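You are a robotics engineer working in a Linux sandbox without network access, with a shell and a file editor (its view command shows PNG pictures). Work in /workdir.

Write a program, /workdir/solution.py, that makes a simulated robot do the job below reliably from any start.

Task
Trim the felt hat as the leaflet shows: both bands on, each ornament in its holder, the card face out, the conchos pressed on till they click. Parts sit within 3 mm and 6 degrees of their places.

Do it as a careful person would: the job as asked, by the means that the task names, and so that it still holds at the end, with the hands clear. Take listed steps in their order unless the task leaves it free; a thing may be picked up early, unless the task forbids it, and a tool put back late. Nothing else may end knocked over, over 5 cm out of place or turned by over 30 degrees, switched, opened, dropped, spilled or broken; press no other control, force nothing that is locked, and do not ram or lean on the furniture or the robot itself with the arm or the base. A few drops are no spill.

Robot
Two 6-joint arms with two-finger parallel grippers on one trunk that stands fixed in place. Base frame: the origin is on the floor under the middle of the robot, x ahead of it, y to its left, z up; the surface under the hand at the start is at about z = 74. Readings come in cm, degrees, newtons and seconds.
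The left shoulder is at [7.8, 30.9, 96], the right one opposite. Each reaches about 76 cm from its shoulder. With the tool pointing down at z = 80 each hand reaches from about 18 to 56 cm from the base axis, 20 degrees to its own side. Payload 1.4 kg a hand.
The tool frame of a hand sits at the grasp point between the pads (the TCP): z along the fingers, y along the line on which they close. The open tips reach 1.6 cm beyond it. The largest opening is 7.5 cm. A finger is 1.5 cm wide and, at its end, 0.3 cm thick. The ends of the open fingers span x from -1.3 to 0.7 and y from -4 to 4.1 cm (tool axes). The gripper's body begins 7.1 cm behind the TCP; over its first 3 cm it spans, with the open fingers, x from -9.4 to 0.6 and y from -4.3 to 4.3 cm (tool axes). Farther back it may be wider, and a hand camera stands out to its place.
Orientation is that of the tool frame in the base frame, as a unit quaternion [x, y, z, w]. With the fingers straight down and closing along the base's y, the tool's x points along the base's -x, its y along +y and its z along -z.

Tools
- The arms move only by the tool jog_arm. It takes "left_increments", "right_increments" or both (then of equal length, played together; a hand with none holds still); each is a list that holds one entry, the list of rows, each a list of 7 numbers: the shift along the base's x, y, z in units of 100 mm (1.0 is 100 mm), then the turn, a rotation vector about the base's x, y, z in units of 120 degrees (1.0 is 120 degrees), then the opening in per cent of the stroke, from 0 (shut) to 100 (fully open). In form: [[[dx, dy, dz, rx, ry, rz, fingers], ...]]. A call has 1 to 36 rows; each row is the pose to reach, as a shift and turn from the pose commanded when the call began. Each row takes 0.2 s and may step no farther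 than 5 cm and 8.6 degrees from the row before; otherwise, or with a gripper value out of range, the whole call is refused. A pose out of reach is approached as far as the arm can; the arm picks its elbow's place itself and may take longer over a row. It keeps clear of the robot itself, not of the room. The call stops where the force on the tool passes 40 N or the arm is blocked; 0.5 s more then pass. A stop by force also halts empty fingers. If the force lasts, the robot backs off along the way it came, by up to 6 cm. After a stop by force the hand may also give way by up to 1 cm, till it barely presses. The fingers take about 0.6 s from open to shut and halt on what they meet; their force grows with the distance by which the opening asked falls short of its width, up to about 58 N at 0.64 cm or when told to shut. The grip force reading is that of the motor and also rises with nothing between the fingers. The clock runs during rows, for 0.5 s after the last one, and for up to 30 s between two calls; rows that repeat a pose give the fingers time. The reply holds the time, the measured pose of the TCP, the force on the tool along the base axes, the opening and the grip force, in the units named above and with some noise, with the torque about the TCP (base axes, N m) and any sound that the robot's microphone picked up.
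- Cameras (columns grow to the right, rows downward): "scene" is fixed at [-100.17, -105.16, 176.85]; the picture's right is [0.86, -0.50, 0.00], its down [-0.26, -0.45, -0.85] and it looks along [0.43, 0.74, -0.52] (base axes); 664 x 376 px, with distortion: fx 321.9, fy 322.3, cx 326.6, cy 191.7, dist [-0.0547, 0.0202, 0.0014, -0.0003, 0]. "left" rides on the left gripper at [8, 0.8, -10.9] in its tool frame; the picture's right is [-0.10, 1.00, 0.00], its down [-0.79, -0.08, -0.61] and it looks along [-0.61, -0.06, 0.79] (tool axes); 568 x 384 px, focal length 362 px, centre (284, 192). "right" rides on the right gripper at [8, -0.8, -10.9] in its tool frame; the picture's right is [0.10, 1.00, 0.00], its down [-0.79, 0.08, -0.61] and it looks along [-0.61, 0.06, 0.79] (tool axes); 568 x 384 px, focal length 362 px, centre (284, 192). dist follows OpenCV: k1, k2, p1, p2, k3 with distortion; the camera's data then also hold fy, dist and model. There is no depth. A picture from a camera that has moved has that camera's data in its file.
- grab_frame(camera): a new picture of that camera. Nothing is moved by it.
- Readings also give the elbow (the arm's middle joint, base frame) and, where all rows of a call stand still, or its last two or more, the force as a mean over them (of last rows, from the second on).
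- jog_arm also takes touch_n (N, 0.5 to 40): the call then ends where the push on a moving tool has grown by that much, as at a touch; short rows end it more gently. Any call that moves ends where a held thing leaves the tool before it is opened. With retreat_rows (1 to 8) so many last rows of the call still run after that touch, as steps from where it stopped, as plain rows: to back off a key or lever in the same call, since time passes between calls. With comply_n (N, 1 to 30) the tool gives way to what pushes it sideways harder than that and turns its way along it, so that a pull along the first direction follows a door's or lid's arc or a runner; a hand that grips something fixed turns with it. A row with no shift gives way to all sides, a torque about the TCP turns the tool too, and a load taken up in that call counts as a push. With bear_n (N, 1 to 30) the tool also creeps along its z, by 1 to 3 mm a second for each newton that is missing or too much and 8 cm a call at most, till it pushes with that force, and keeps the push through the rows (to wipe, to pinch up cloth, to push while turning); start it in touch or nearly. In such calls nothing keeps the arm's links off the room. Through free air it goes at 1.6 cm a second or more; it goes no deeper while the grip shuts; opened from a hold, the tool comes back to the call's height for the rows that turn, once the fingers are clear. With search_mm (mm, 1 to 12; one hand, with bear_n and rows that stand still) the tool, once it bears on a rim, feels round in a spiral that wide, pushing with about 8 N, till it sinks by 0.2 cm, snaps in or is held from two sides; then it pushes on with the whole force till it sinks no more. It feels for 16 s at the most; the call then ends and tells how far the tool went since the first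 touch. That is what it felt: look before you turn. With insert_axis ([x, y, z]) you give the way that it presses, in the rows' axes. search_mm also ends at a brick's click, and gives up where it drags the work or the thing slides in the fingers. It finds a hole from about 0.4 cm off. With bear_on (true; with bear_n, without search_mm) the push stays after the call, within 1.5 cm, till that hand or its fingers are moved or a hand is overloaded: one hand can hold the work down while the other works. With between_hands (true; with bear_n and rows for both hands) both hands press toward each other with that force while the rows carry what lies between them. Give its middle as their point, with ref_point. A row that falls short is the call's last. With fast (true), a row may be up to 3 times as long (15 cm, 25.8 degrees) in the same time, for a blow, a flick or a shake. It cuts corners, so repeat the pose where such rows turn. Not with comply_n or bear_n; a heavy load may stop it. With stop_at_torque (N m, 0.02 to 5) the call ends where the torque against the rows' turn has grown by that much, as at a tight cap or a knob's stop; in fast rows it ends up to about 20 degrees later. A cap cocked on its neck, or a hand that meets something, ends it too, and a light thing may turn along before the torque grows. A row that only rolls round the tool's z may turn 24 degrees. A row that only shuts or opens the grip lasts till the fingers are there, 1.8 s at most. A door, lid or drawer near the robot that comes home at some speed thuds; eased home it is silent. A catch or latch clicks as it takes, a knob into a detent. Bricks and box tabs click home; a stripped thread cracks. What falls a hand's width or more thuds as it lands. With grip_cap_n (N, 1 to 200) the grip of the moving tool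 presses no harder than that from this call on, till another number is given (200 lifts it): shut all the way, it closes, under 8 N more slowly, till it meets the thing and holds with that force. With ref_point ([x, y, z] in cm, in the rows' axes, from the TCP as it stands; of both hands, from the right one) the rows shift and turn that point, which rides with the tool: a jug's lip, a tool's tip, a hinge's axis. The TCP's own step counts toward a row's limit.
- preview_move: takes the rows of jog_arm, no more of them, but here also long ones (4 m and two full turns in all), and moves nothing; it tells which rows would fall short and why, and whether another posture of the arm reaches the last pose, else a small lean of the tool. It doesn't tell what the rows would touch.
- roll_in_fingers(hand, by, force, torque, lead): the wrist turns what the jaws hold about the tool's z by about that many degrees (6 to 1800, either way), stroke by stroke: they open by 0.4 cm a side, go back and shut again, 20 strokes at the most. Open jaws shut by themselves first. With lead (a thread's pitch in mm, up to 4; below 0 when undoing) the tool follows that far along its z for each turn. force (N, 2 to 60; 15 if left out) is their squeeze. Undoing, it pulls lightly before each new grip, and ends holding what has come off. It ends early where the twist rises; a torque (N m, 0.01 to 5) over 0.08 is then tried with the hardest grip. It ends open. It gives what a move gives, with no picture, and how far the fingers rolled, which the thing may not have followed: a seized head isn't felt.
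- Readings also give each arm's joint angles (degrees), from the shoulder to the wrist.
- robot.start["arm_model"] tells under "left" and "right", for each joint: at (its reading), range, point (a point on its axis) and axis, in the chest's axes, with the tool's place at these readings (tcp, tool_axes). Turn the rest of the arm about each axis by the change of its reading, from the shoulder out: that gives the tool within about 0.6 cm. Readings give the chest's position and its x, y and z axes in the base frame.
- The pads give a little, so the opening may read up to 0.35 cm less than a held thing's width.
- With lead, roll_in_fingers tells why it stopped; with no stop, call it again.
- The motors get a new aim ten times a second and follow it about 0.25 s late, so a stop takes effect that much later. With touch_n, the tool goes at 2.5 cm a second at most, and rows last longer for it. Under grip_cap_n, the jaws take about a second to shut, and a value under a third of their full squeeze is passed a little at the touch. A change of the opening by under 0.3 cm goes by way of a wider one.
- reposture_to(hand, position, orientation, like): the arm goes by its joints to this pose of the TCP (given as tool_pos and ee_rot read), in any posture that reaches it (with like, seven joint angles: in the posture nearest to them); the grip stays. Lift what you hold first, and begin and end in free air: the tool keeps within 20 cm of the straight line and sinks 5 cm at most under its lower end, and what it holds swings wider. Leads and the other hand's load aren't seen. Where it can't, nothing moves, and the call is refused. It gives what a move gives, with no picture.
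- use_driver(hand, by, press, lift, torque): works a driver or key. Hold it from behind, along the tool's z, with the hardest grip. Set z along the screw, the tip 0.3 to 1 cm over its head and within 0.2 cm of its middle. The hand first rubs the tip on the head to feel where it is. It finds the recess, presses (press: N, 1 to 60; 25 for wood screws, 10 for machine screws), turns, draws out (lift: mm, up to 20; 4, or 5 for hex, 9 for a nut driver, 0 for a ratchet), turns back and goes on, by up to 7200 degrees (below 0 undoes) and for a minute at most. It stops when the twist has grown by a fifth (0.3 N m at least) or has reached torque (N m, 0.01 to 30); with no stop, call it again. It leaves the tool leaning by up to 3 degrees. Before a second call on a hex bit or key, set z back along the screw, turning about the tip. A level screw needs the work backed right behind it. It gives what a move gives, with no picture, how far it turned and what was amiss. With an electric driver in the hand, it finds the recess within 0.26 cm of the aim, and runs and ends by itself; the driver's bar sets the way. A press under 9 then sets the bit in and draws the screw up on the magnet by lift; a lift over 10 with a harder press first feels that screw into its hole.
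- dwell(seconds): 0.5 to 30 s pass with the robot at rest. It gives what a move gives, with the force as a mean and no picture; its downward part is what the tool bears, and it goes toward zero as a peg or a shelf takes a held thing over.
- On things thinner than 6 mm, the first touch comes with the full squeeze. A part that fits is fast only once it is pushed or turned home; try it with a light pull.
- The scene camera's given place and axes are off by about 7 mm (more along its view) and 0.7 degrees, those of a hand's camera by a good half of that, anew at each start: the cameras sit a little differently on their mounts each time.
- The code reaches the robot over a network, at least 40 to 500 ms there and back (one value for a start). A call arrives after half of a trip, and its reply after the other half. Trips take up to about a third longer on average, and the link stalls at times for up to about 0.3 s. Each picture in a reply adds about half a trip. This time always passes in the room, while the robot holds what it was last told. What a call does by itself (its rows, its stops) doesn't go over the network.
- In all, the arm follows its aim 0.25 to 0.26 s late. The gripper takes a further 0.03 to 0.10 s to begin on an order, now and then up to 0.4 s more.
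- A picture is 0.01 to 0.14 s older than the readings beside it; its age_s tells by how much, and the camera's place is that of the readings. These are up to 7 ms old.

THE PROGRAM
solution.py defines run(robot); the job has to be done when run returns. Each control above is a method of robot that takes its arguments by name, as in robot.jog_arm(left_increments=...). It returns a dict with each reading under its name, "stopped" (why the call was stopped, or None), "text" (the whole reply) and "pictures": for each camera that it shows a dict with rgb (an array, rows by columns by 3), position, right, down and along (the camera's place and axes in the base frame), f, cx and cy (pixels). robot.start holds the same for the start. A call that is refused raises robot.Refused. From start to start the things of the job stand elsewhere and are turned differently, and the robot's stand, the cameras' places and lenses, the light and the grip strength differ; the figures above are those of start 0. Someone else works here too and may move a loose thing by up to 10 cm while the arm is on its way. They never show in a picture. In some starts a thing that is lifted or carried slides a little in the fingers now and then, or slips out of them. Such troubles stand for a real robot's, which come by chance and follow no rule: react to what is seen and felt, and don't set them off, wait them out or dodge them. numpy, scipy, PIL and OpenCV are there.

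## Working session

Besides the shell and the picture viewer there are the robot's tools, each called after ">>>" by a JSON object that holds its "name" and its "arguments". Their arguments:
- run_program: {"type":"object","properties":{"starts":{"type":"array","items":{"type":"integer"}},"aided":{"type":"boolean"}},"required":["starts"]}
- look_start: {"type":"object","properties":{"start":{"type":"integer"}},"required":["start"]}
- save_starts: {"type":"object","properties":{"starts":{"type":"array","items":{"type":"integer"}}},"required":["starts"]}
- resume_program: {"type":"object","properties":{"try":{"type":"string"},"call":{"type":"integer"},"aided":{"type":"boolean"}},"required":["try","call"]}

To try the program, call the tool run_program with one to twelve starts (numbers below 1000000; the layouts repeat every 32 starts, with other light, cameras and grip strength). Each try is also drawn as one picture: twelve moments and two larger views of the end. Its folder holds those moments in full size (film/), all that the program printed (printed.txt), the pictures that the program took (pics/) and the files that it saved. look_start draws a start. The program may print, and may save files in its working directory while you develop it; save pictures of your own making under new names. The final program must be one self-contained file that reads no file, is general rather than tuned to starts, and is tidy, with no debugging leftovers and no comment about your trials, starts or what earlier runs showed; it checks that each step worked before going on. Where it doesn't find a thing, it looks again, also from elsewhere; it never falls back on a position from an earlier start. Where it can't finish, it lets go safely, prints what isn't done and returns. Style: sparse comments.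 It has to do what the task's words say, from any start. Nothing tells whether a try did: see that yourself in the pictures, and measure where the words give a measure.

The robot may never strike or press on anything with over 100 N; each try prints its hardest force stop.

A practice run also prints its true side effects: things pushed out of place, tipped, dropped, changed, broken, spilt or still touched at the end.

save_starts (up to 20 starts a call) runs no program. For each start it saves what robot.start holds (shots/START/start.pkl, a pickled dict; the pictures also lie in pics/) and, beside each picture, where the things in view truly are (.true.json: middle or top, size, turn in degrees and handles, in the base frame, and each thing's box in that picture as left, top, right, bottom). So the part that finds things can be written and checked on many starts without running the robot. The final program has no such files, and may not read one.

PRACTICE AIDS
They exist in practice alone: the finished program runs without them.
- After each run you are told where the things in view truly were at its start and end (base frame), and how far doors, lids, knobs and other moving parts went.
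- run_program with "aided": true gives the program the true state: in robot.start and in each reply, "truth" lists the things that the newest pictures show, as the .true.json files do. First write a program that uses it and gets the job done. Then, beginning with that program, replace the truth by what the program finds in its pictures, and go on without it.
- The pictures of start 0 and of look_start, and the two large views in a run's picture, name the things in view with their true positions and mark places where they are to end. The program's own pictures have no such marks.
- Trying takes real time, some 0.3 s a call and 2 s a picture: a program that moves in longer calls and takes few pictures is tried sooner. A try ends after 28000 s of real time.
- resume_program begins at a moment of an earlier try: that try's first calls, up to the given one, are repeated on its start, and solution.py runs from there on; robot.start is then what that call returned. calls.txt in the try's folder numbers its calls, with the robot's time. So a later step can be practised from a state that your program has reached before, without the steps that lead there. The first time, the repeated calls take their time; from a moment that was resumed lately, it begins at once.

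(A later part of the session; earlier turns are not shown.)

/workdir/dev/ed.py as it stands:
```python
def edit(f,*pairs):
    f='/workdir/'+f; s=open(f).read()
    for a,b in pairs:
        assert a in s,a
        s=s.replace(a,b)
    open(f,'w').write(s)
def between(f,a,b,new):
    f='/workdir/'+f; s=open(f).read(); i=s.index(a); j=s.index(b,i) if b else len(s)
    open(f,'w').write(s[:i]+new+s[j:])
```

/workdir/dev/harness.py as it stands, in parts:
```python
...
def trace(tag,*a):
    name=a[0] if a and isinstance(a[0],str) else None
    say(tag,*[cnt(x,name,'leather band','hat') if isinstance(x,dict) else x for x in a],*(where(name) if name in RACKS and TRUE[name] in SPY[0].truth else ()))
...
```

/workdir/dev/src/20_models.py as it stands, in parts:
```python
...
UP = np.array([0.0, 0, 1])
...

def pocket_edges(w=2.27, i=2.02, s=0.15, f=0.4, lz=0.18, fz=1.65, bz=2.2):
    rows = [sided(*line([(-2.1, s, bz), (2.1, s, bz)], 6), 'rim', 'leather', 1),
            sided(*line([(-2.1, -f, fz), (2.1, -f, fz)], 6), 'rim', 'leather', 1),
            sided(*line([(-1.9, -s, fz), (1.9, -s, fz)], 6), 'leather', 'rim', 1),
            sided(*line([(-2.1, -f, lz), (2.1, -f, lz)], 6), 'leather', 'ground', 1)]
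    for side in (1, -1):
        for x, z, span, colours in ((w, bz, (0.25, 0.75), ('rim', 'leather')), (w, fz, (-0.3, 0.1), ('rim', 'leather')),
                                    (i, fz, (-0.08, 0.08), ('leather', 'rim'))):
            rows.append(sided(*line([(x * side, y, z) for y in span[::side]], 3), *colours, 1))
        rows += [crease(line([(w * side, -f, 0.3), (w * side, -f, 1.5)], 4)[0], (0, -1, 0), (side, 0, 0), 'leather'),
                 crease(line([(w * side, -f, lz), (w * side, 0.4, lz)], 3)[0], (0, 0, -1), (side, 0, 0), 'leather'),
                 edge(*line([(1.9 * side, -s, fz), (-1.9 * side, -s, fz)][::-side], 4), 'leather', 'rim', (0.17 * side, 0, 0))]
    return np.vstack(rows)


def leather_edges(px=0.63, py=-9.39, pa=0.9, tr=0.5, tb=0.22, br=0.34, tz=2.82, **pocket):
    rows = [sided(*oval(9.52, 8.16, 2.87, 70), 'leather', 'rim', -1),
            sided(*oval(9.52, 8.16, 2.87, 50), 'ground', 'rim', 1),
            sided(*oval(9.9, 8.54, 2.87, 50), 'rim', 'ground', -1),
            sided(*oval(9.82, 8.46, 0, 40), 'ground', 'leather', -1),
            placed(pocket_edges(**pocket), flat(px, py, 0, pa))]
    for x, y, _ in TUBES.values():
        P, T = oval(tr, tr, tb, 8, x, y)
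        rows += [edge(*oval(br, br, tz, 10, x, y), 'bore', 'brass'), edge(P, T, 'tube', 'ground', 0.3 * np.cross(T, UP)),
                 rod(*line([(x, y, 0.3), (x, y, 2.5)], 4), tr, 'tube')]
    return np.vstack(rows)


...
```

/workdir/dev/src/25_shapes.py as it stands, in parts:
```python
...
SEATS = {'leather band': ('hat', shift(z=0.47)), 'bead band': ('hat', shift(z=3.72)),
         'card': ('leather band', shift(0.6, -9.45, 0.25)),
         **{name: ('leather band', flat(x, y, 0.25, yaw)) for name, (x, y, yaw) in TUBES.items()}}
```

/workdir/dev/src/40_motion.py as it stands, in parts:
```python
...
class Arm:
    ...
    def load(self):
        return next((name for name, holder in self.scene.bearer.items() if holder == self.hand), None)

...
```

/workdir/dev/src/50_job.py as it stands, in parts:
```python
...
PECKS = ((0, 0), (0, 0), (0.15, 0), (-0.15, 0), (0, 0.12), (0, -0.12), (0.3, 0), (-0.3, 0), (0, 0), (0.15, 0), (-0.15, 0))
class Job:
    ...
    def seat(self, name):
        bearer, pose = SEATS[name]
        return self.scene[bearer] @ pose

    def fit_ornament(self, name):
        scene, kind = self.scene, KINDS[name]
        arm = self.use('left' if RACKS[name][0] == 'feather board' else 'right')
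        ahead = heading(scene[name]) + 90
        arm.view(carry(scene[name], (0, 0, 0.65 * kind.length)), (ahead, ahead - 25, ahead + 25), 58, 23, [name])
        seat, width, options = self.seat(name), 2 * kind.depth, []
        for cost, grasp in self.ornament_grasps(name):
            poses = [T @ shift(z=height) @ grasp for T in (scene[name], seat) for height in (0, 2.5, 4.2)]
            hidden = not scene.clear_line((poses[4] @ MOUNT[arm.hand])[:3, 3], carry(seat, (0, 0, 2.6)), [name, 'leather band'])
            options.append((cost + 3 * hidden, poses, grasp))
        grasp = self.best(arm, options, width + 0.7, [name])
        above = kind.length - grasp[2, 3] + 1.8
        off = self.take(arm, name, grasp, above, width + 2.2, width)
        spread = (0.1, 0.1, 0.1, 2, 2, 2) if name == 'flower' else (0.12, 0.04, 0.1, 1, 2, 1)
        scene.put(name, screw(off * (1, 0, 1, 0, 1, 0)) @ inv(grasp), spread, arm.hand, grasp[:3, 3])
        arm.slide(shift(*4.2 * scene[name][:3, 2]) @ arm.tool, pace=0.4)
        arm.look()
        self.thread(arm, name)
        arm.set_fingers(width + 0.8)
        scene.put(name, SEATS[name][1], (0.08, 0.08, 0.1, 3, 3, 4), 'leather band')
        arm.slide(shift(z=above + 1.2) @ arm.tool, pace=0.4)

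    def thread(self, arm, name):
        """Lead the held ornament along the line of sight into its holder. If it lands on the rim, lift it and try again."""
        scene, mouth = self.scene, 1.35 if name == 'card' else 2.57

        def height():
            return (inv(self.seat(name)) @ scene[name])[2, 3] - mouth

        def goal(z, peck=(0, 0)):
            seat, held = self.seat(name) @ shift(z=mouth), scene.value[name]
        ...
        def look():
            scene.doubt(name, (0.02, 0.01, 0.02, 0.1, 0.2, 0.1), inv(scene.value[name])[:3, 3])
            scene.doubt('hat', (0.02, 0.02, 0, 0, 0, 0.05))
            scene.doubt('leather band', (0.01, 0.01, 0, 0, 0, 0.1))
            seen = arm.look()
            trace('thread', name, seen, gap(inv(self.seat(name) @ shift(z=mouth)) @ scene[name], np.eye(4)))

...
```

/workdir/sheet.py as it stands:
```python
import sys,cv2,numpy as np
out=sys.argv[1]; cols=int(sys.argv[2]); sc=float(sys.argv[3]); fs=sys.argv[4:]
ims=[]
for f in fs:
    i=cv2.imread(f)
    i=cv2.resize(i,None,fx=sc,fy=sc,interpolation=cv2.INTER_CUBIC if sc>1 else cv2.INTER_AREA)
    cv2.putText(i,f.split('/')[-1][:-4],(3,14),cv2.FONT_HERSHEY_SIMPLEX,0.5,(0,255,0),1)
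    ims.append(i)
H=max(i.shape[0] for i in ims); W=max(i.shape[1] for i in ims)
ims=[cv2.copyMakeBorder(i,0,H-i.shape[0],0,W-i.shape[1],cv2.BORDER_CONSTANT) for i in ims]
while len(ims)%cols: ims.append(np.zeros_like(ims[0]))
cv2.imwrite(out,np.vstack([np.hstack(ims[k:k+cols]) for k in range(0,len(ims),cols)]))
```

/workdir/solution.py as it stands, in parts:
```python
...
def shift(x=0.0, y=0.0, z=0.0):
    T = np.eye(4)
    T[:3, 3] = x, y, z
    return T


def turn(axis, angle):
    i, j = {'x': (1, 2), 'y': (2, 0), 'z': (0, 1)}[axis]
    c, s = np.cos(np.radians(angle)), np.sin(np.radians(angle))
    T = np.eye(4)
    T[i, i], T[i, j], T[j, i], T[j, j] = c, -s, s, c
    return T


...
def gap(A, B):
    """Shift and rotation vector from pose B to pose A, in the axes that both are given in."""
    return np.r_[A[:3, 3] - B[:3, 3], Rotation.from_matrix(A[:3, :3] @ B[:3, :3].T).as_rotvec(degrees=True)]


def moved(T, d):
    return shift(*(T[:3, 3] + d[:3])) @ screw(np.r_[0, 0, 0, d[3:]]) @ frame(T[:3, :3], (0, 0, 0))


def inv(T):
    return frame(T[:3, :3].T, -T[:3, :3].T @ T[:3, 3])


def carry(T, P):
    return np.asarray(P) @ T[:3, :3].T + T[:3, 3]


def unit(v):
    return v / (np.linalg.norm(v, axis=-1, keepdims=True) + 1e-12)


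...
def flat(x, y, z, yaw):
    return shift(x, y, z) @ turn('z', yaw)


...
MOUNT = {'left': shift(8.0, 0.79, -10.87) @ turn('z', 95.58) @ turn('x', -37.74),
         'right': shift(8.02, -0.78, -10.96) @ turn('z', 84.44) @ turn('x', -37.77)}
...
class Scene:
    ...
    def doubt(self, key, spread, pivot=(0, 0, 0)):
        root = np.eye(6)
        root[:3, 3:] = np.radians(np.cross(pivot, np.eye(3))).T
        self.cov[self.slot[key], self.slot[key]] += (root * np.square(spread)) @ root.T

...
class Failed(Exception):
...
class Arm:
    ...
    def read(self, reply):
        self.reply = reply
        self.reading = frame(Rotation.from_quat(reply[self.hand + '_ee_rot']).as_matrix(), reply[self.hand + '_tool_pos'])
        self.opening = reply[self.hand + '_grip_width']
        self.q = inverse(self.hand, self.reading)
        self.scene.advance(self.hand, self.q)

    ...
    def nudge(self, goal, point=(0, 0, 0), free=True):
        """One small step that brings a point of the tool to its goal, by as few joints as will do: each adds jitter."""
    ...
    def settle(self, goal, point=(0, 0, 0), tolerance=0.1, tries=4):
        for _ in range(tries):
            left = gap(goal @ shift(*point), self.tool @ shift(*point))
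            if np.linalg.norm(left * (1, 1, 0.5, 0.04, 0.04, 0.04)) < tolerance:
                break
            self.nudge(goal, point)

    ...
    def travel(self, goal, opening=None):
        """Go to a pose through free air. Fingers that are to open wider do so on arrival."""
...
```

View /workdir/tmp/a.png

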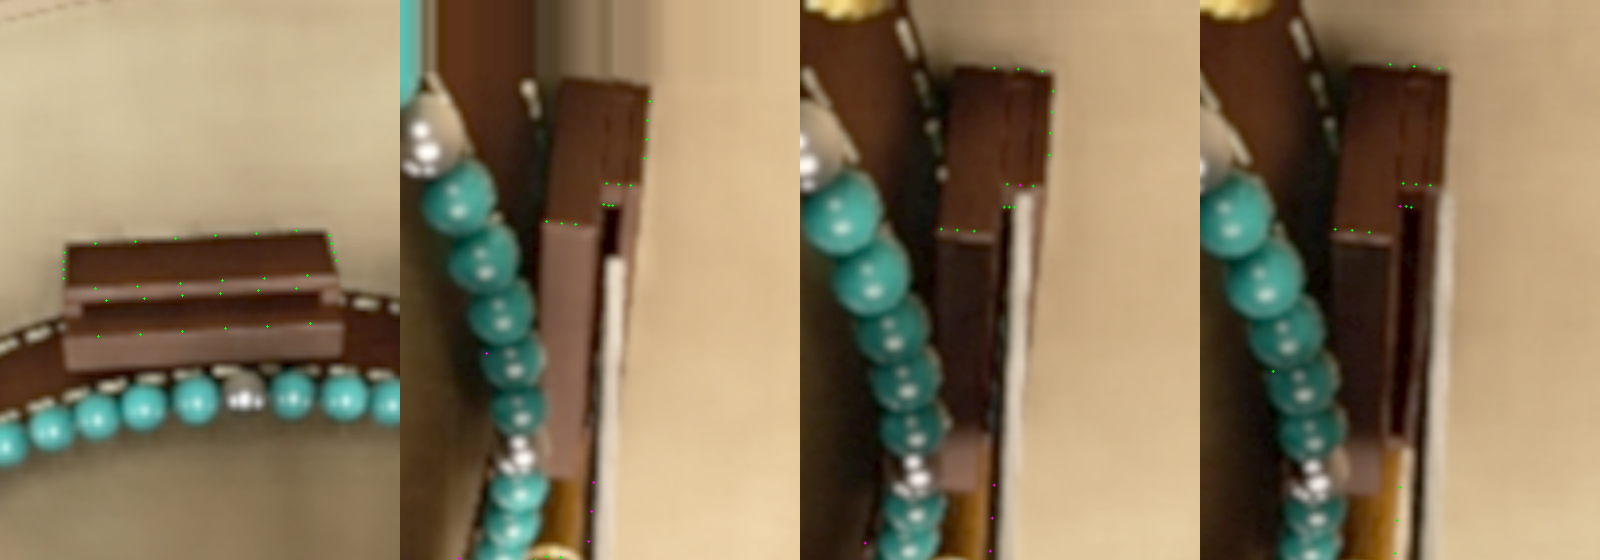

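```bash
cd /workdir; export OMP_NUM_THREADS=1; python3 - <<'E'
exec(open('dev/ed.py').read())
edit('dev/src/20_models.py',('w=2.27, i=2.02, s=0.15, f=0.4, lz=0.18, fz=1.65, bz=2.2','w=2.29, i=1.99, s=0.145, f=0.38, lz=0.19, fz=1.79, bz=2.44'),
 ('px=0.63, py=-9.39, pa=0.9, tr=0.5, tb=0.22, br=0.34, tz=2.82','px=0.645, py=-9.44, pa=1, tr=0.5, tb=0.18, br=0.34, tz=2.8'))
edit('dev/src/25_shapes.py',("shift(0.6, -9.45, 0.25)","flat(0.645, -9.44, 0.25, 1)"))
edit('dev/src/50_job.py',("""        self.thread(arm, name)
""","""        (self.pocket if name == 'card' else self.thread)(arm, name)
"""),("(0.12, 0.04, 0.1, 1, 2, 1)","(0.12, 0.04, 0.1, 0.7, 2, 0.6)"))
between('dev/src/50_job.py','    def thread(',None,'''    def recheck(self, arm):
        """Look again, allowing for what a touch may have moved."""
        scene = self.scene
        scene.doubt(arm.load, (0.02, 0.01, 0.02, 0.05, 0.2, 0.05), inv(scene.value[arm.load])[:3, 3])
        scene.doubt('hat', (0.02, 0.02, 0, 0, 0, 0.05))
        scene.doubt('leather band', (0.01, 0.01, 0, 0, 0, 0.15))
        seen = arm.look()
        trace('look', arm.load, seen, gap(inv(self.seat(arm.load)) @ scene[arm.load], np.eye(4)))

    def thread(self, arm, name):
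        """Lead a stem along the line of sight into its tube. If it lands on the rim, lift it and try again."""
        scene, mouth = self.scene, 2.55

        def height():
            return (inv(self.seat(name)) @ scene[name])[2, 3] - mouth

        def goal(z, peck=(0, 0)):
            held = scene.value[name]
            eye = (inv(held) @ MOUNT[arm.hand])[:3, 3]
            lean = eye * (1, 1, 0) / eye[2]
            aside = peck[0] * unit(lean) + peck[1] * np.cross(unit(lean), UP) + lean * min(z, 1) * (z > -0.3)
            return self.seat(name) @ shift(*aside + (0, 0, mouth + z)) @ inv(held), held[:3, 3]

        arm.travel(goal(2.6)[0])
        self.recheck(arm)
        arm.settle(*goal(1.3), 0.15, 3)
        self.recheck(arm)
        for peck in PECKS:
            arm.settle(*goal(0.5, peck), 0.12, 3)
            self.recheck(arm)
            arm.settle(*goal(0.3, peck), 0.07, 3)
            arm.nudge(*goal(-0.2, peck), free=False)
            for push in (0.5, 0.6):
                if -0.45 < height() < 0.5:
                    arm.nudge(*goal(min(height(), 0) - push, np.multiply(peck, 0.5)), free=False)
            trace('peck', name, peck, gap(inv(self.seat(name) @ shift(z=mouth)) @ scene[name], np.eye(4)))
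            if height() < -0.4:
                break
            arm.nudge(*goal(max(height(), 0) + 0.5, peck), free=False)
        else:
            raise Failed(f'the {name} does not go into its holder')
        for _ in range(6):
            if height() > 0.4 - mouth:
                arm.nudge(*goal(max(height() - 0.7, 0.1 - mouth)), free=False)
        if height() > 0.8 - mouth:
            raise Failed(f'the {name} sticks in its holder')

    def pocket(self, arm, name):
        """Dip one corner of the card into the pocket, slide it to the end wall, and right the card as it sinks."""
        scene, mouth = self.scene, 1.54
        side = np.sign((inv(scene.value[name]) @ MOUNT[arm.hand])[0, 3])

        def heights():
            return carry(inv(self.seat(name)) @ scene[name], [(-1.9 * side, 0, 0), (1.9 * side, 0, 0)])[:, 2] - mouth

        def goal(x, y, z, tilt=9):
            corner = scene.value[name] @ shift(-1.9 * side)
            return self.seat(name) @ shift(side * (x - 1.99), y, mouth + z) @ turn('y', -side * tilt) @ inv(corner), corner[:3, 3]

        arm.travel(goal(1.2, -0.3, 2.4)[0])
        self.recheck(arm)
        arm.settle(*goal(0.8, -0.3, 1.1), 0.15, 3)
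        self.recheck(arm)
        for back, along in ((0.04, 0), (0.12, 0.15), (-0.04, 0), (0.2, 0.3), (0.04, 0.3), (-0.12, 0.15), (0.12, 0.45)):
            arm.settle(*goal(0.7, -0.2, 0.4), 0.12, 3)
            self.recheck(arm)
            arm.settle(*goal(0.6, back, 0.3), 0.07, 3)
            for z in (-0.3, -0.5):
                if heights()[0] > -0.22:
                    arm.nudge(*goal(0.55, back, z), free=False)
            trace('dip', name, heights(), gap(inv(self.seat(name)) @ scene[name], np.eye(4)))
            if heights()[0] < -0.15:
                arm.nudge(*goal(-0.1 - along, 0, -0.35), free=False)
                trace('slid', name, heights(), gap(inv(self.seat(name)) @ scene[name], np.eye(4)))
                for z, tilt in ((-0.9, 7), (-1.1, 3), (-1.35, 0)):
                    if heights()[1] > -0.45:
                        arm.nudge(*goal(-along / 2, 0, z, tilt), free=False)
                        trace('sink', name, heights(), gap(inv(self.seat(name)) @ scene[name], np.eye(4)))
                if heights()[1] < -0.4:
                    break
            arm.nudge(*goal(0.3, 0, 0.4), free=False)
        else:
            raise Failed('the card does not go into its pocket')
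        self.recheck(arm)
        for _ in range(3):
            if heights().max() > 0.35 - mouth:
                arm.nudge(*goal(0.09, 0, 0.05 - mouth, 0), free=False)
        if heights().max() > 0.7 - mouth:
            raise Failed('the card sticks in its pocket')
''')
E
cat dev/src/[0-9]*.py dev/harness.py dev/e10.py > solution.py; python3 -c "import ast;ast.parse(open('solution.py').read())"
```

```text
(no output)
```

>>> {"name": "resume_program", "arguments": {"try": "011_start7", "call": 108, "aided": true}}

```text
start 7: the program ran to its end; ended at 265 s after 88 calls; force stops 0; side effects: none; picture: runs/022_start7/film.png
truly, at the start (base frame, cm): western felt hat middle [38.0, -7.4, 79.6], turned -90.0 degrees; leather hat band middle [28.8, 22.6, 76.2], turned -90.0 degrees; turquoise bead hat band middle [28.7, -40.0, 76.0], turned -94.0 degrees; barred pheasant feather middle [44.1, 25.8, 82.6], turned -90.0 degrees; teal feather middle [44.4, 14.2, 82.0], turned -90.0 degrees; red feather middle [44.2, 31.6, 81.4], turned -90.0 degrees; dried button flower middle [44.2, 20.0, 80.3], turned -90.0 degrees; star hat pick middle [44.4, -49.6, 78.7], turned -94.0 degrees; heart hat pick middle [45.3, -38.1, 78.5], turned -94.0 degrees; daisy hat pick middle [44.8, -43.8, 78.6], turned -94.0 degrees; small playing card middle [45.4, -32.4, 77.8], turned -94.0 degrees; silver concho middle [35.9, 44.2, 74.5], turned 46.0 degrees; silver concho middle [25.9, 39.5, 74.5], turned 126.0 degrees; hat pick board middle [33.2, -40.3, 75.5], turned -94.0 degrees; feather board middle [32.5, 23.0, 75.9], turned -90.0 degrees
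truly, at the end (base frame, cm): western felt hat middle [38.1, -7.7, 79.6], turned -90.0 degrees; leather hat band middle [37.4, -7.9, 75.9], turned -93.0 degrees; turquoise bead hat band middle [38.0, -7.9, 77.7], turned -93.0 degrees; barred pheasant feather middle [44.1, 25.8, 82.6], turned -90.0 degrees; teal feather middle [44.4, 14.2, 82.0], turned -90.0 degrees; red feather middle [44.2, 31.6, 81.4], turned -90.0 degrees; dried button flower middle [44.2, 20.0, 80.3], turned -90.0 degrees; small playing card middle [28.4, -8.0, 77.8], turned -92.0 degrees; silver concho middle [24.7, 16.0, 75.3], turned 16.0 degrees; silver concho middle [25.9, 39.5, 74.5], turned 126.0 degrees; feather board middle [32.5, 23.0, 75.9], turned -90.0 degrees
[39 193s] look card hat 20/29 leather 39/46 card 15/20 [ 1.62 -0.16  4.15  0.72 -8.86 -0.72] [ 1.84 -9.54  7.3 ] 1.0 9 78.5
[41 194s] look card hat 20/28 leather 34/42 card 15/20 [ 0.67 -0.22  3.16  0.88 -8.33 -0.33] [ 0.95 -9.71  6.3 ] 1.0 9 77.5
[45 197s] look card hat 20/27 leather 32/44 card 14/20 [ 0.41 -0.05  2.32  0.74 -8.31 -0.16] [ 0.63 -9.53  5.5 ] 1.0 9 76.7
[48 200s] dip card [-0.23  0.35] [ 0.4   0.01  1.6   0.61 -8.7  -0.51] [ 0.63 -9.43  4.7 ] 1.0 9 75.9
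[49 201s] slid card [-0.31  0.19] [-0.18  0.02  1.48  0.48 -7.51 -0.23] [ 0.22 -9.36  4.6 ] 1.0 8 75.9
[50 202s] sink card [-0.86 -0.36] [-0.21 -0.02  0.93  0.31 -7.55  0.16] [ 0.12 -9.36  4.  ] 1.0 8 75.3
[51 203s] sink card [-1.11 -0.8 ] [ 0.23 -0.14  0.58  0.28 -4.67 -0.16] [ 0.37 -9.44  3.6 ] 0.0 6 75.0
[52 203s] look card hat 0/29 leather 17/36 card 7/10 [ 0.13 -0.12  0.57  0.29 -4.57 -0.4 ] [ 0.37 -9.44  3.7 ] 1.0 5 75.0
[56 208s] CALL []
[60 213s] check card [ 0.03 -0.02 -0.01 -0.77  0.2   1.77] [ 0.57 -9.43  3.3 ] 1.0 0 74.8
[63 221s] see concho 1 concho  22/40 [36.25 44.32 74.  ]
[65 225s] see concho 1 concho  23/40 [36.15 44.27 74.  ]
[77 237s] grip 2.28 [-0.09  0.04  0.07  0.13  0.14  0.5 ] [0.7, -0.1, 0.4]
[79 239s] lift concho 1 concho  21/33 [-0.11 -0.02  1.64]
[85 252s] put concho 1 hat 23/30 concho  26/40 [24.78 16.13 74.86]
[88 264s] see concho 1 concho  28/41 [24.77 16.16 74.87]
Traceback (most recent call last):
  File "solution.py", line 1166, in dev_main
    try: body(SPY[0])
         ~~~~^^^^^^^^
  File "solution.py", line 1204, in body
    G=aim((0,0,1.62),65); off=job.take(R,n,G,2.2,4.5,2.35); say('grip',R.opening,off,R.reply['right_wrist_force'])
                              ~~~~~~~~^^^^^^^^^^^^^^^^^^^^
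  File "solution.py", line 990, in take
    arm.travel(place(above + 2), opening)
    ~~~~~~~~~~^^^^^^^^^^^^^^^^^^^^^^^^^^^
  File "solution.py", line 919, in travel
    corners = self.route(goal, self.opening)
  File "solution.py", line 893, in route
    raise Failed('a place is out of reach')
<run_path>.Failed: a place is out of reach
```

```bash
cd /workdir; grep -n "CALL" -A0 runs/022_start7/printed.txt; python3 - <<'E'
import pickle
L=pickle.load(open('/workdir/runs/022_start7/log.pkl','rb'))
for e in L['log'][53:57]: print(e['n'],e['name'],e['r'].get('stopped'),[l[:200] for l in e['r']['text'].splitlines() if not l.startswith(('left_','right_','chest','time','truth'))])
E
for f in 5 6 7; do echo "== e$f"; head -c 300 dev/e$f.py; done; echo; cat dev/t1.py; cat dev/e4.py | head -40
```

```text
9:[56 208s] CALL []
54 jog_arm None ["right joints allow a turn about the tool's z of: [170.0, -70.0]"]
55 jog_arm None ["right joints allow a turn about the tool's z of: [170.0, -70.0]"]
56 preview_move None ["right hand would fall short: row 1 (row 1: the arm would meet the robot's body; short by 1.1 cm and 5.0 degrees; no clear posture reaches the last pose from here; it does with the tool turned by [-11."]
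57 preview_move None ['every row is in reach']
== e5
def run(robot):
    a=Rig(robot); rng=np.random.default_rng(1); LAG=np.array([.3,.9,.7,.5,.5,.6])
    try:
      for h,p,yaw in (('right',(30,-16,87),-75),('right',(36,-24,89),0),('left',(33,4,93),-100)):
        T=tool(p,yaw); a.go(h,tool((p[0],p[1],96),yaw)); a.go(h,T)
        for n in (1,4):
    == e6
def setup(robot):
    sc=Scene(); A={h:Arm(robot,sc,h) for h in HANDS}
    for h in HANDS: sc.track('fingers',A[h].picture)
    for n in ('feather board','pick board','leather band','bead band','hat'): sc.put(n,truepose(n),(.05,.05,.02,.03,.03,.4),'table' if n=='hat' else 'felt')
    for h,b,r in ((== e7
def body(robot):
    sc,A=setup(robot); L,R=A['left'],A['right']
    on=np.hypot(*(sc['leather band']-sc['hat'])[:2,3])<3
    if on:
        for a,b,zs in ((L,'feather board',(9.5,9.5,9.5,9.5)),(R,'pick board',(5.5,)*4)):
            for x in (-8.7,-2.9,2.9,8.7):
                p=carry(sc[b],(x,11.
exec(open('/workdir/dev/load.py').read())
print(MOUNT)
out={}
for f in sorted(glob.glob('runs/008*/log.pkl'))+sorted(glob.glob('runs/006*/log.pkl')):
    t0=time.time(); st,P,tr=oldlog(f,33); sc=Scene(); ps={h:[p for p in P if p.hand==h] for h in HANDS}
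    for h in HANDS:
        for p in ps[h][:3]: sc.track('fingers',p)
    al=np.arange(-180,180,10); fr=np.arange(-120,-59,6)
    for n,h,c,r,y in (('feather board','left',(35,22,74),16,fr),('leather band','left',(32,22,74.8),16,al),('pick board','right',(35,-40,74),16,fr),('bead band','right',(31,-40,76),16,al[:18])):
        sc.locate(n,ps[h][:4],c,r,y)
    sc.ground['hat']='table'; sc.locate('hat',ps['right'][4:7] if '008' in f else ps['right'][9:13],(41,-10,74),16,al)
    rec=[]
    for p in P:
        c=[(n,sc.track(n,p)) for n in sc.holder]; rec.append((sc.copy(),p,c))
    print(f[5:16],'%.0fs'%(time.time()-t0),*[gap(sc[n],truepose(n,tr))[[0,1,5]] if n in sc else 'LOST' for n in KINDS],'rej',sum(1 for r in rec for n,c in r[2] if c[0]==0 and c[1]>15),flush=True)
    for p in P: p.slopes={}
    out[f]=(rec,tr)
pickle.dump(out,open('tmp/rec.pkl','wb'))
def run(robot):
    a=Rig(robot); tr=a.truth
    x,y,_=tr['western felt hat']['centre']
    try:
      if x>42:
        a.go('left',tool((30,8,98),0),100)
        a.go('right',tool((30,-18,100),90,35),100)
        for yaw,g in ((0,100),(0,0),(90,0),(90,100),(-90,30),(45,0)):
            a.go('left',tool((28 if yaw==0 else 31,8,98),yaw),g); a.shot('right','fing')
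      else:
        h='right'; rng=np.random.default_rng(int(x*10))
        T=tool((36,-20,90),60); a.go(h,T); q=ik(h,T)
        for j in range(6):
            for sgn in (1,-1):
                for k in range(9):
                    q=q.copy(); q[j]+=sgn*0.3; a.play(h,[fk(h,q)],hold=0); a.log[-1]['tag']=('step',j,sgn)
        amp=np.array([0.5,1.3,1.2,1.1,1.0,1.0])
        for k in range(9):
            T=tool(np.array((36,-20,90))+rng.uniform(-.5,.5,3),60); q=ik(h,T)
            seq=[[.8,1.2,-.1,-1.1,-1.1,0,1,1,0,-.9,-.9,0,.8,.8,0,-.7,-.7,0,.6,.6,0,-.5,-.5,0],[.9,-.9,.9,-.9,.9,-.9,.8,-.8,.7,-.7,.6,-.6,0],[0]][k%3]
            a.play(h,[fk(h,q)],hold=0)
            a.play(h,[fk(h,q+amp*f*np.array([1,1,-1,1,1,1])) for f in seq],hold=0); a.log[-1]['tag']=('dither',k%3)
    except Exception as e: print(e)
    a.save()
```

```bash
cd /workdir; cat runs/011_start7/printed.txt | cut -c1-200 | head -70; cat > tmp/lay.py <<'E'
import json,glob,pickle
for n in list(range(32))+[37]:
    if n==5: continue
    tr={}
    for f in glob.glob(f'/workdir/shots/{n}/pics/*.true.json')+glob.glob(f'/workdir/shots/{n}/*.true.json'):
        j=json.load(open(f)); j=j if isinstance(j,list) else j.get('things',j.get('truth'))
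        for t in j: tr[t['name'] if 'concho' not in t['name'] else 'c%s'%t['centre'][:2]]=t
    g=lambda k: '%5.1f %5.1f %4d'%(*tr[k]['centre'][:2],tr[k]['yaw']) if k in tr else ' '*16
    print('%2d'%n,'|'.join(g(k) for k in ('western felt hat','feather board','leather hat band','hat pick board','turquoise bead hat band','hat trimming leaflet')),*['%.0f,%.0f%s'%(*t['centre'][:2],'t'*(t['tilt']>5)) for k,t in tr.items() if k[:2]=='c['])
E
python3 tmp/lay.py
```

```text
[2 3s] left {'feather board': (86, 93), 'leather band': (82, 85), 'fingers': (65, 70), 'hat': (43, 45)}
[4 6s] left {'feather board': (83, 99), 'leather band': (87, 103), 'fingers': (61, 70), 'hat': (34, 34)}
[6 11s] left {'feather board': (93, 100), 'leather band': (99, 111), 'fingers': (60, 70), 'hat': (14, 14)}
[8 13s] right {'pick board': (89, 96), 'bead band': (72, 74), 'fingers': (65, 70), 'hat': (76, 78)}
[10 16s] right {'pick board': (91, 101), 'bead band': (75, 76), 'fingers': (69, 70)}
[12 21s] right {'pick board': (89, 99), 'bead band': (79, 80), 'fingers': (70, 70), 'hat': (44, 44)}
[22 33s] pre [ 0.01 -0.    0.    0.18 -0.26  0.03]
[24 36s] grip 0.33 27.9
[25 36s] ([29.5, 22.6, 77.4], -86.0, 7, [74.6, 80.2])
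[27 38s] (0, 50) ([29.5, 22.6, 81.4], -86.0, 6, [78.6, 84.2]) [-0.55  0.02 -1.21  0.05 -0.42 -4.15]
[29 45s] {'hat': (21, 28), 'leather band': (0, 55), 'feather board': (25, 28)} (array([ 0.27,  0.05, 13.9 ,  4.  ]), 6)
[33 48s] 12.5 (21, 27) (0, 43) (array([ 0.26,  0.65, 13.3 ,  5.  ]), 6) [ 0.11 -0.11 12.59  0.12 -0.14 -0.21] ([38.0, -7.4, 79.6], -90.0) [-0.3, -0.2, 0.9]
[37 51s] 9 (17, 22) (0, 48) (array([0.16, 0.55, 9.7 , 5.  ]), 6) [ 0.07 -0.11  8.97  0.03  0.05 -0.01] ([38.0, -7.4, 79.6], -90.0) [-5.7, 4.9, -0.9]
[41 54s] 7 (18, 19) (0, 41) (array([-0.04,  0.75,  7.7 ,  5.  ]), 6) [-0.12 -0.    6.91 -0.08  0.09  0.06] ([38.0, -7.4, 79.6], -90.0) [-2.4, -0.2, -0.4]
[45 57s] 6 (16, 18) (16, 32) (array([-0.03,  0.65,  6.8 ,  4.  ]), 6) [ 0.08  0.24  6.32 -2.21 -1.71  2.03] ([38.0, -7.4, 79.6], -90.0) [-0.6, -0.5, -0.2]
[49 60s] 5 (18, 18) (0, 30) (array([-0.12,  0.35,  5.4 ,  2.  ]), 4) [-0.09 -0.02  4.9  -0.05  0.15  0.04] ([38.0, -7.4, 79.6], -90.0) [-2.6, 4.9, -1.3]
[53 63s] 4.2 (18, 18) (0, 31) (array([-0.32,  0.35,  5.  ,  2.  ]), 3) [-0.29 -0.01  4.44  0.06  0.57  0.11] ([38.0, -7.4, 79.6], -90.0) [-0.9, 3.0, 4.0]
[57 66s] 3.5 (17, 17) (0, 31) (array([-0.32,  0.35,  4.9 ,  2.  ]), 4) [-0.31  0.    4.36  0.09  0.63  0.13] ([38.0, -7.4, 79.6], -90.0) [-2.7, 5.0, 7.7]
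[59 68s] rel (array([-0.4 ,  0.05,  4.2 ,  0.  ]), 6) ([38.0, -7.8, 79.6], -90.0)
[61 71s] (0, 12) (array([ 0.05, -0.05,  0.5 , -5.  ]), 0) [-0.   -0.05  0.5   0.    0.    0.  ] ([38.2, -7.3, 79.6], -91.0)
[79 91s] pre [-0.11  0.2   0.6   0.28  0.12 -0.38]
[81 94s] grip 0.68 32.9
[82 94s] ([29.5, -40.0, 76.0], -98.0, 0, [75.6, 76.4])
[84 96s] (18, 40) ([29.4, -40.0, 79.8], -98.0, 0, [79.3, 80.2]) [-0.18 -0.    0.2   0.35  0.19  4.5 ]
[86 104s] {'hat': (35, 37), 'bead band': (0, 46), 'pick board': (21, 25), 'leather band': (0, 18)} (array([ 0.5 ,  0.21, 12.6 , -5.  ]), 1)
[90 107s] 12.5 (36, 39) (0, 50) (array([ 0.2,  0. , 12.1, -4. ]), 1) [ 0.2  -0.03 12.35 -0.2  -0.4  -0.04] ([38.2, -7.3, 79.6], -91.0) [-2.0, -0.7, -1.1]
[94 110s] 9 (35, 37) (16, 22) (array([ 0.2, -0.1,  8.4, -4. ]), 1) [ 0.21 -0.08  8.64 -0.33 -0.15 -0.95] ([38.2, -7.3, 79.6], -91.0) [1.7, 0.8, -2.9]
[97 113s] 7 (34, 37) (0, 22) (array([ 0.1,  0.1,  6.8, -3. ]), 1) [ 0.13  0.02  6.84 -0.   -0.21  0.12] ([38.2, -7.3, 79.6], -91.0) [2.3, 1.1, -2.1]
[101 116s] 6 (36, 37) (0, 22) (array([ 0.3 ,  0.11,  6.  , -4.  ]), 1) [ 0.27  0.14  6.07  0.2  -0.67 -0.04] ([38.2, -7.3, 79.6], -91.0) [-1.5, -1.4, 5.3]
[103 117s] rel (array([ 0.4 , -0.09,  5.9 , -2.  ]), 2) ([38.2, -7.1, 79.6], -91.0)
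[105 121s] (11, 20) (array([ 0.1,  0. ,  3.7, -1. ]), 0) [ 0.11 -0.05  3.79 -0.04  0.01 -0.05] ([38.2, -7.6, 79.6], -91.0)
 0  38.7 -17.4   90| 37.5  13.0  -90| 33.8  12.6  -90| 38.2 -48.6  -88| 33.7 -48.8  -88| 70.9 -20.8 -104 26,27
 1  48.3  -8.0  -88| 42.8  24.5  -95| 39.1  24.5  -95| 40.3 -41.5  -85| 35.9 -41.9  -85|                 59,21t
 2  42.5  -9.0  -90| 37.5  21.8  -92| 33.8  21.5  -92| 36.3 -41.0  -94| 31.8 -40.7  -94|                 41,43 46,26 51,44
 3  36.2 -14.2  -90| 31.0  17.5  -95| 27.2  17.4  -95| 32.0 -46.6  -81| 27.5 -47.3  -81| 64.5 -13.6  -87 53,19 50,9
 4  38.7  -4.6  -87| 32.5  28.0  -90| 28.8  27.6  -90| 32.8 -36.3  -91| 28.3 -36.2  -91|                 39,49
 6  37.5 -14.0  -90| 31.8  17.3  -91| 26.0  30.2   94| 31.0 -44.6  -92| 26.6 -44.4  -92| 65.6 -12.4  -92 61,24 40,7
 7  38.0  -7.4  -90| 32.5  23.0  -90| 28.8  22.6  -90| 33.2 -40.3  -94| 28.7 -40.0  -94|                 36,44 26,40
 8  42.5  -4.0  -90| 36.6  28.7  -90| 32.8  28.4  -90| 35.9 -35.4  -86| 31.5 -35.8  -86|                 55,28 43,47
 9  39.3  -9.6  -88| 32.5  21.3  -91| 27.0  24.2  -83| 32.4 -40.7  -90| 27.9 -40.7  -90|                 45,42
10  37.5  -9.0  -90| 30.4  22.0  -92| 26.7  21.7  -92| 32.9 -41.4  -81| 28.5 -42.1  -81|                 30,43 51,22
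11  34.9  -4.8    5| 32.5  28.0  -90| 28.8  27.6  -90| 29.5 -35.2  -91| 25.0 -35.1  -91|                 29,33 43,44 49,40
12  48.0  -8.6  -87| 40.8  25.3  -98| 37.1  25.5  -98| 42.2 -39.7  -91| 37.7 -39.6  -91|                 52,37t
13  47.5  -4.0  -90| 40.2  30.7  -90| 36.5  30.3  -90| 41.7 -34.9  -88| 37.2 -35.0  -88|                 59,34 29,-14 37,25
14  35.6  -9.5  -91| 31.9  23.6  -86| 28.3  22.9  -86| 33.0 -40.9  -86| 28.6 -41.2  -86| 67.1  -9.1  -94 41,12 48,27t
15  42.7 -14.1  -90| 37.5  18.0  -90| 35.1  15.6  -93| 38.0 -44.8  -92| 33.5 -44.7  -92|                 32,35 53,11t
16  37.4  -4.5  -90| 31.3  27.5  -89| 27.6  27.0  -89| 31.9 -36.2  -93| 27.4 -36.0  -93|                 52,34 46,40t 34,45
17  42.5  -4.0  -90| 36.9  28.1  -87| 33.8  26.9 -173| 37.3 -36.2  -87| 32.8 -36.5  -87| 70.0  -4.9  -91 40,42t 58,28
18  40.9 -19.5  -89| 35.8  12.0  -90| 32.1  11.6  -90| 36.2 -50.5  -88| 31.7 -50.7  -88|                 56,7 46,29 54,0
19  42.5  -9.0  -90| 37.3  21.8  -92| 33.6  21.5  -92| 36.0 -39.7  -88| 31.5 -39.9  -88|                 34,27 33,41 62,29
20  43.2 -21.2   -4| 42.5  13.0  -90| 38.8  12.6  -90| 42.5 -51.0  -90| 38.0 -51.0  -90|                 36,27 62,-1 50,-2
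21  45.4  -8.4  178| 41.0  22.4  -90| 37.2  22.0  -90| 42.9 -38.6  -93| 38.4 -38.3  -93|                 52,39
22  47.5 -14.0  -90| 41.7  18.1  -86| 38.0  17.5  -86| 43.1 -45.4  -88| 38.6 -45.6  -88|                
23  41.9 -13.1  -88| 37.5  18.0  -90| 31.4  17.9   93| 35.8 -46.4  -82| 31.3 -47.0  -82|                 45,36 50,35
24  47.1 -18.0  -93| 40.7  14.8  -93| 37.0  14.6  -93| 40.9 -50.3  -87| 36.4 -50.5  -87|                
25  47.6 -13.1  -90| 41.5  20.6  -91| 37.8  20.3  -91| 42.8 -45.5  -94| 38.3 -45.2  -94|                 29,-7
26  47.5 -14.0  -90| 40.8  17.1  -90| 37.1  16.7  -90| 41.5 -46.0  -85| 37.0 -46.4  -85|                 46,35 51,35
27  42.5 -19.0  -90| 36.7  15.2  -82| 33.1  14.3  -82| 37.1 -50.8  -83| 32.6 -51.3  -83|                 63,15 53,6
28  37.5 -14.0  -90| 30.8  17.1  -90| 27.1  16.7  -90| 33.0 -45.7  -85| 28.5 -46.1  -85|                 41,37 65,12
29  38.9   1.1  -91| 31.5  32.6  -94| 27.8  32.5  -94| 29.9 -30.0  -88| 25.4 -30.1  -88|                 55,33 54,28
30  44.1  -9.6  -87| 37.5  23.0  -90| 33.8  22.6  -90| 35.0 -41.5  -88| 30.5 -41.7  -88|                 45,40 38,43
31  35.6  -8.9  -89| 31.0  26.0  -97| 27.3  26.0  -97| 32.9 -40.0  -89| 28.4 -40.1  -89|                 41,38t 40,12t 38,17
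37  37.8  -7.5  -87| 31.5  25.6  -96| 27.8  25.6  -96| 30.9 -40.7  -96| 26.4 -40.2  -96|                 57,31 28,26
```

```bash
cd /workdir; ls runs/011_start7 | head; sed -n 1,70p dev/e6.py | cut -c1-260; python3 - <<'E'
import pickle
st,L=pickle.load(open('/workdir/runs/008_start1/log.pkl','rb'))
for e in L:
    if e['kind']=='shot':
        h=e['h']; print(h,e['r'][h+'_tool_pos'],e['r'][h+'_ee_rot'])
E
python3 sheet.py tmp/a.png 2 1.0 shots/1/pics/000_scene.png shots/6/pics/000_scene.png shots/21/pics/000_scene.png shots/13/pics/000_scene.png
```

```text
calls.txt
film
film.png
log.pkl
pics
printed.txt
solution.py
def setup(robot):
    sc=Scene(); A={h:Arm(robot,sc,h) for h in HANDS}
    for h in HANDS: sc.track('fingers',A[h].picture)
    for n in ('feather board','pick board','leather band','bead band','hat'): sc.put(n,truepose(n),(.05,.05,.02,.03,.03,.4),'table' if n=='hat' else 'felt')
    for h,b,r in (('left','feather board','leather band'),('right','pick board','bead band')):
        c=sc[r][:3,3]
        for dx,dy,z,yaw in ((-1,0,99,0),(2,4,94,-55),(2,-4,94,55)):
            A[h].travel(aim((c[0]+dx,c[1]+dy,z),yaw)); say(h,{k:v for k,v in A[h].look(b,r,'fingers').items() if v[1]})
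    return sc,A
def rel(n):
    return gap(inv(truepose('hat'))@truepose(n),np.eye(4))[[0,1,2,5]],tru(n)[2]
def body(robot):
    sc,A=setup(robot); L,R=A['left'],A['right']
    R.travel(aim((24,-42,100)))
    for a,n,end,dz,seat,pitch in ((L,'leather band',-9.71,2.87,.5,10),(R,'bead band',9.97,0.5,3.8,10)):
        G=shift(end,0,dz+0.25)@aim((0,0,0),90,pitch)
        a.travel(shift(z=5)@sc[n]@G,3); a.look(n); a.slide(shift(z=2.2)@sc[n]@G,2.2); a.look(n); a.settle(shift(z=2)@sc[n]@G)
        a.slide(sc[n]@G); a.settle(sc[n]@G); a.look(); say('pre',gap(a.tool,sc[n]@G))
        a.set_fingers(0,grip_cap_n=30); a.set_fingers(0); say('grip',a.opening,a.reply[a.hand+'_gripper_force']); a.look(); say(tru(n))
        sc.put(n,inv(a.tool)@sc[n],(.3,.3,.3,3,3,3),holder=a.hand)
        a.slide(shift(z=4)@a.tool); say(a.look(n)[n],tru(n),gap(sc[n],truepose(n)))
        goal=lambda z: sc['hat']@shift(z=z)@inv(sc.value[n])
        a.travel(goal(13.5)); say({k:v for k,v in a.look('hat',n).items() if v[1]},rel(n))
        for z in (12.5,9,7,6,5,4.2,3.5):
            if z<seat+1.5: break
            a.slide(goal(z)); a.settle(goal(z),sc.value[n][:3,3],tries=2); sc.doubt(n,(.03,.03,.03,.3,.3,.3)); sc.doubt('hat',(.05,.05,0,0,0,.1)); c=a.look('hat',n)
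            say(z,c['hat'],c[n],rel(n),gap(inv(sc['hat'])@sc[n],np.eye(4)),tru('hat')[:2],a.reply[a.hand+'_wrist_force'])
        a.set_fingers(1.3); sc.put(n,sc['hat']@shift(z=seat),(.2,.2,.3,1,1,2),'hat'); a.look(); say('rel',rel(n),tru('hat')[:2])
        a.slide(shift(z=9)@a.tool); say(a.look('hat',n)[n],rel(n),gap(inv(sc['hat'])@sc[n],np.eye(4)),tru('hat')[:2])
        h=sc['hat'][:3,3]; a.travel(aim((h[0]-8,h[1]+(8 if a is L else -8),92),-45 if a is L else 45),0); a.look('hat',n)
        a.travel(aim((24,42 if a is L else -42,100)))
def run(robot): dev_main(robot,body)
left [27.15, 30.11, 99.85] [0.003, 0.999, 0.001, -0.042]
left [30.18, 35.97, 97.94] [0.419, 0.908, -0.002, -0.007]
left [26.51, 24.1, 100.04] [-0.498, 0.867, -0.003, 0.004]
left [36.06, 35.93, 98.26] [0.763, 0.646, 0.0, -0.002]
left [33.87, 16.1, 97.99] [0.504, 0.864, -0.002, 0.002]
left [41.42, 21.89, 100.16] [0.008, 0.992, -0.004, 0.124]
left [40.21, 33.88, 99.65] [-0.249, 0.961, 0.033, 0.118]
left [31.83, 10.17, 100.01] [0.167, 0.985, -0.006, 0.048]
right [27.18, -35.84, 99.9] [0.006, 0.999, 0.003, -0.038]
right [31.98, -26.17, 97.99] [0.572, 0.821, -0.004, -0.006]
right [29.8, -51.86, 98.05] [-0.336, 0.942, -0.005, -0.001]
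right [35.34, -43.97, 99.01] [-0.004, 0.999, -0.001, 0.038]
right [36.14, -31.93, 97.79] [-0.701, 0.713, 0.007, 0.0]
right [26.01, -16.02, 101.25] [-0.09, 0.996, 0.001, -0.011]
right [37.22, -18.28, 99.11] [-0.496, 0.868, 0.018, 0.031]
```

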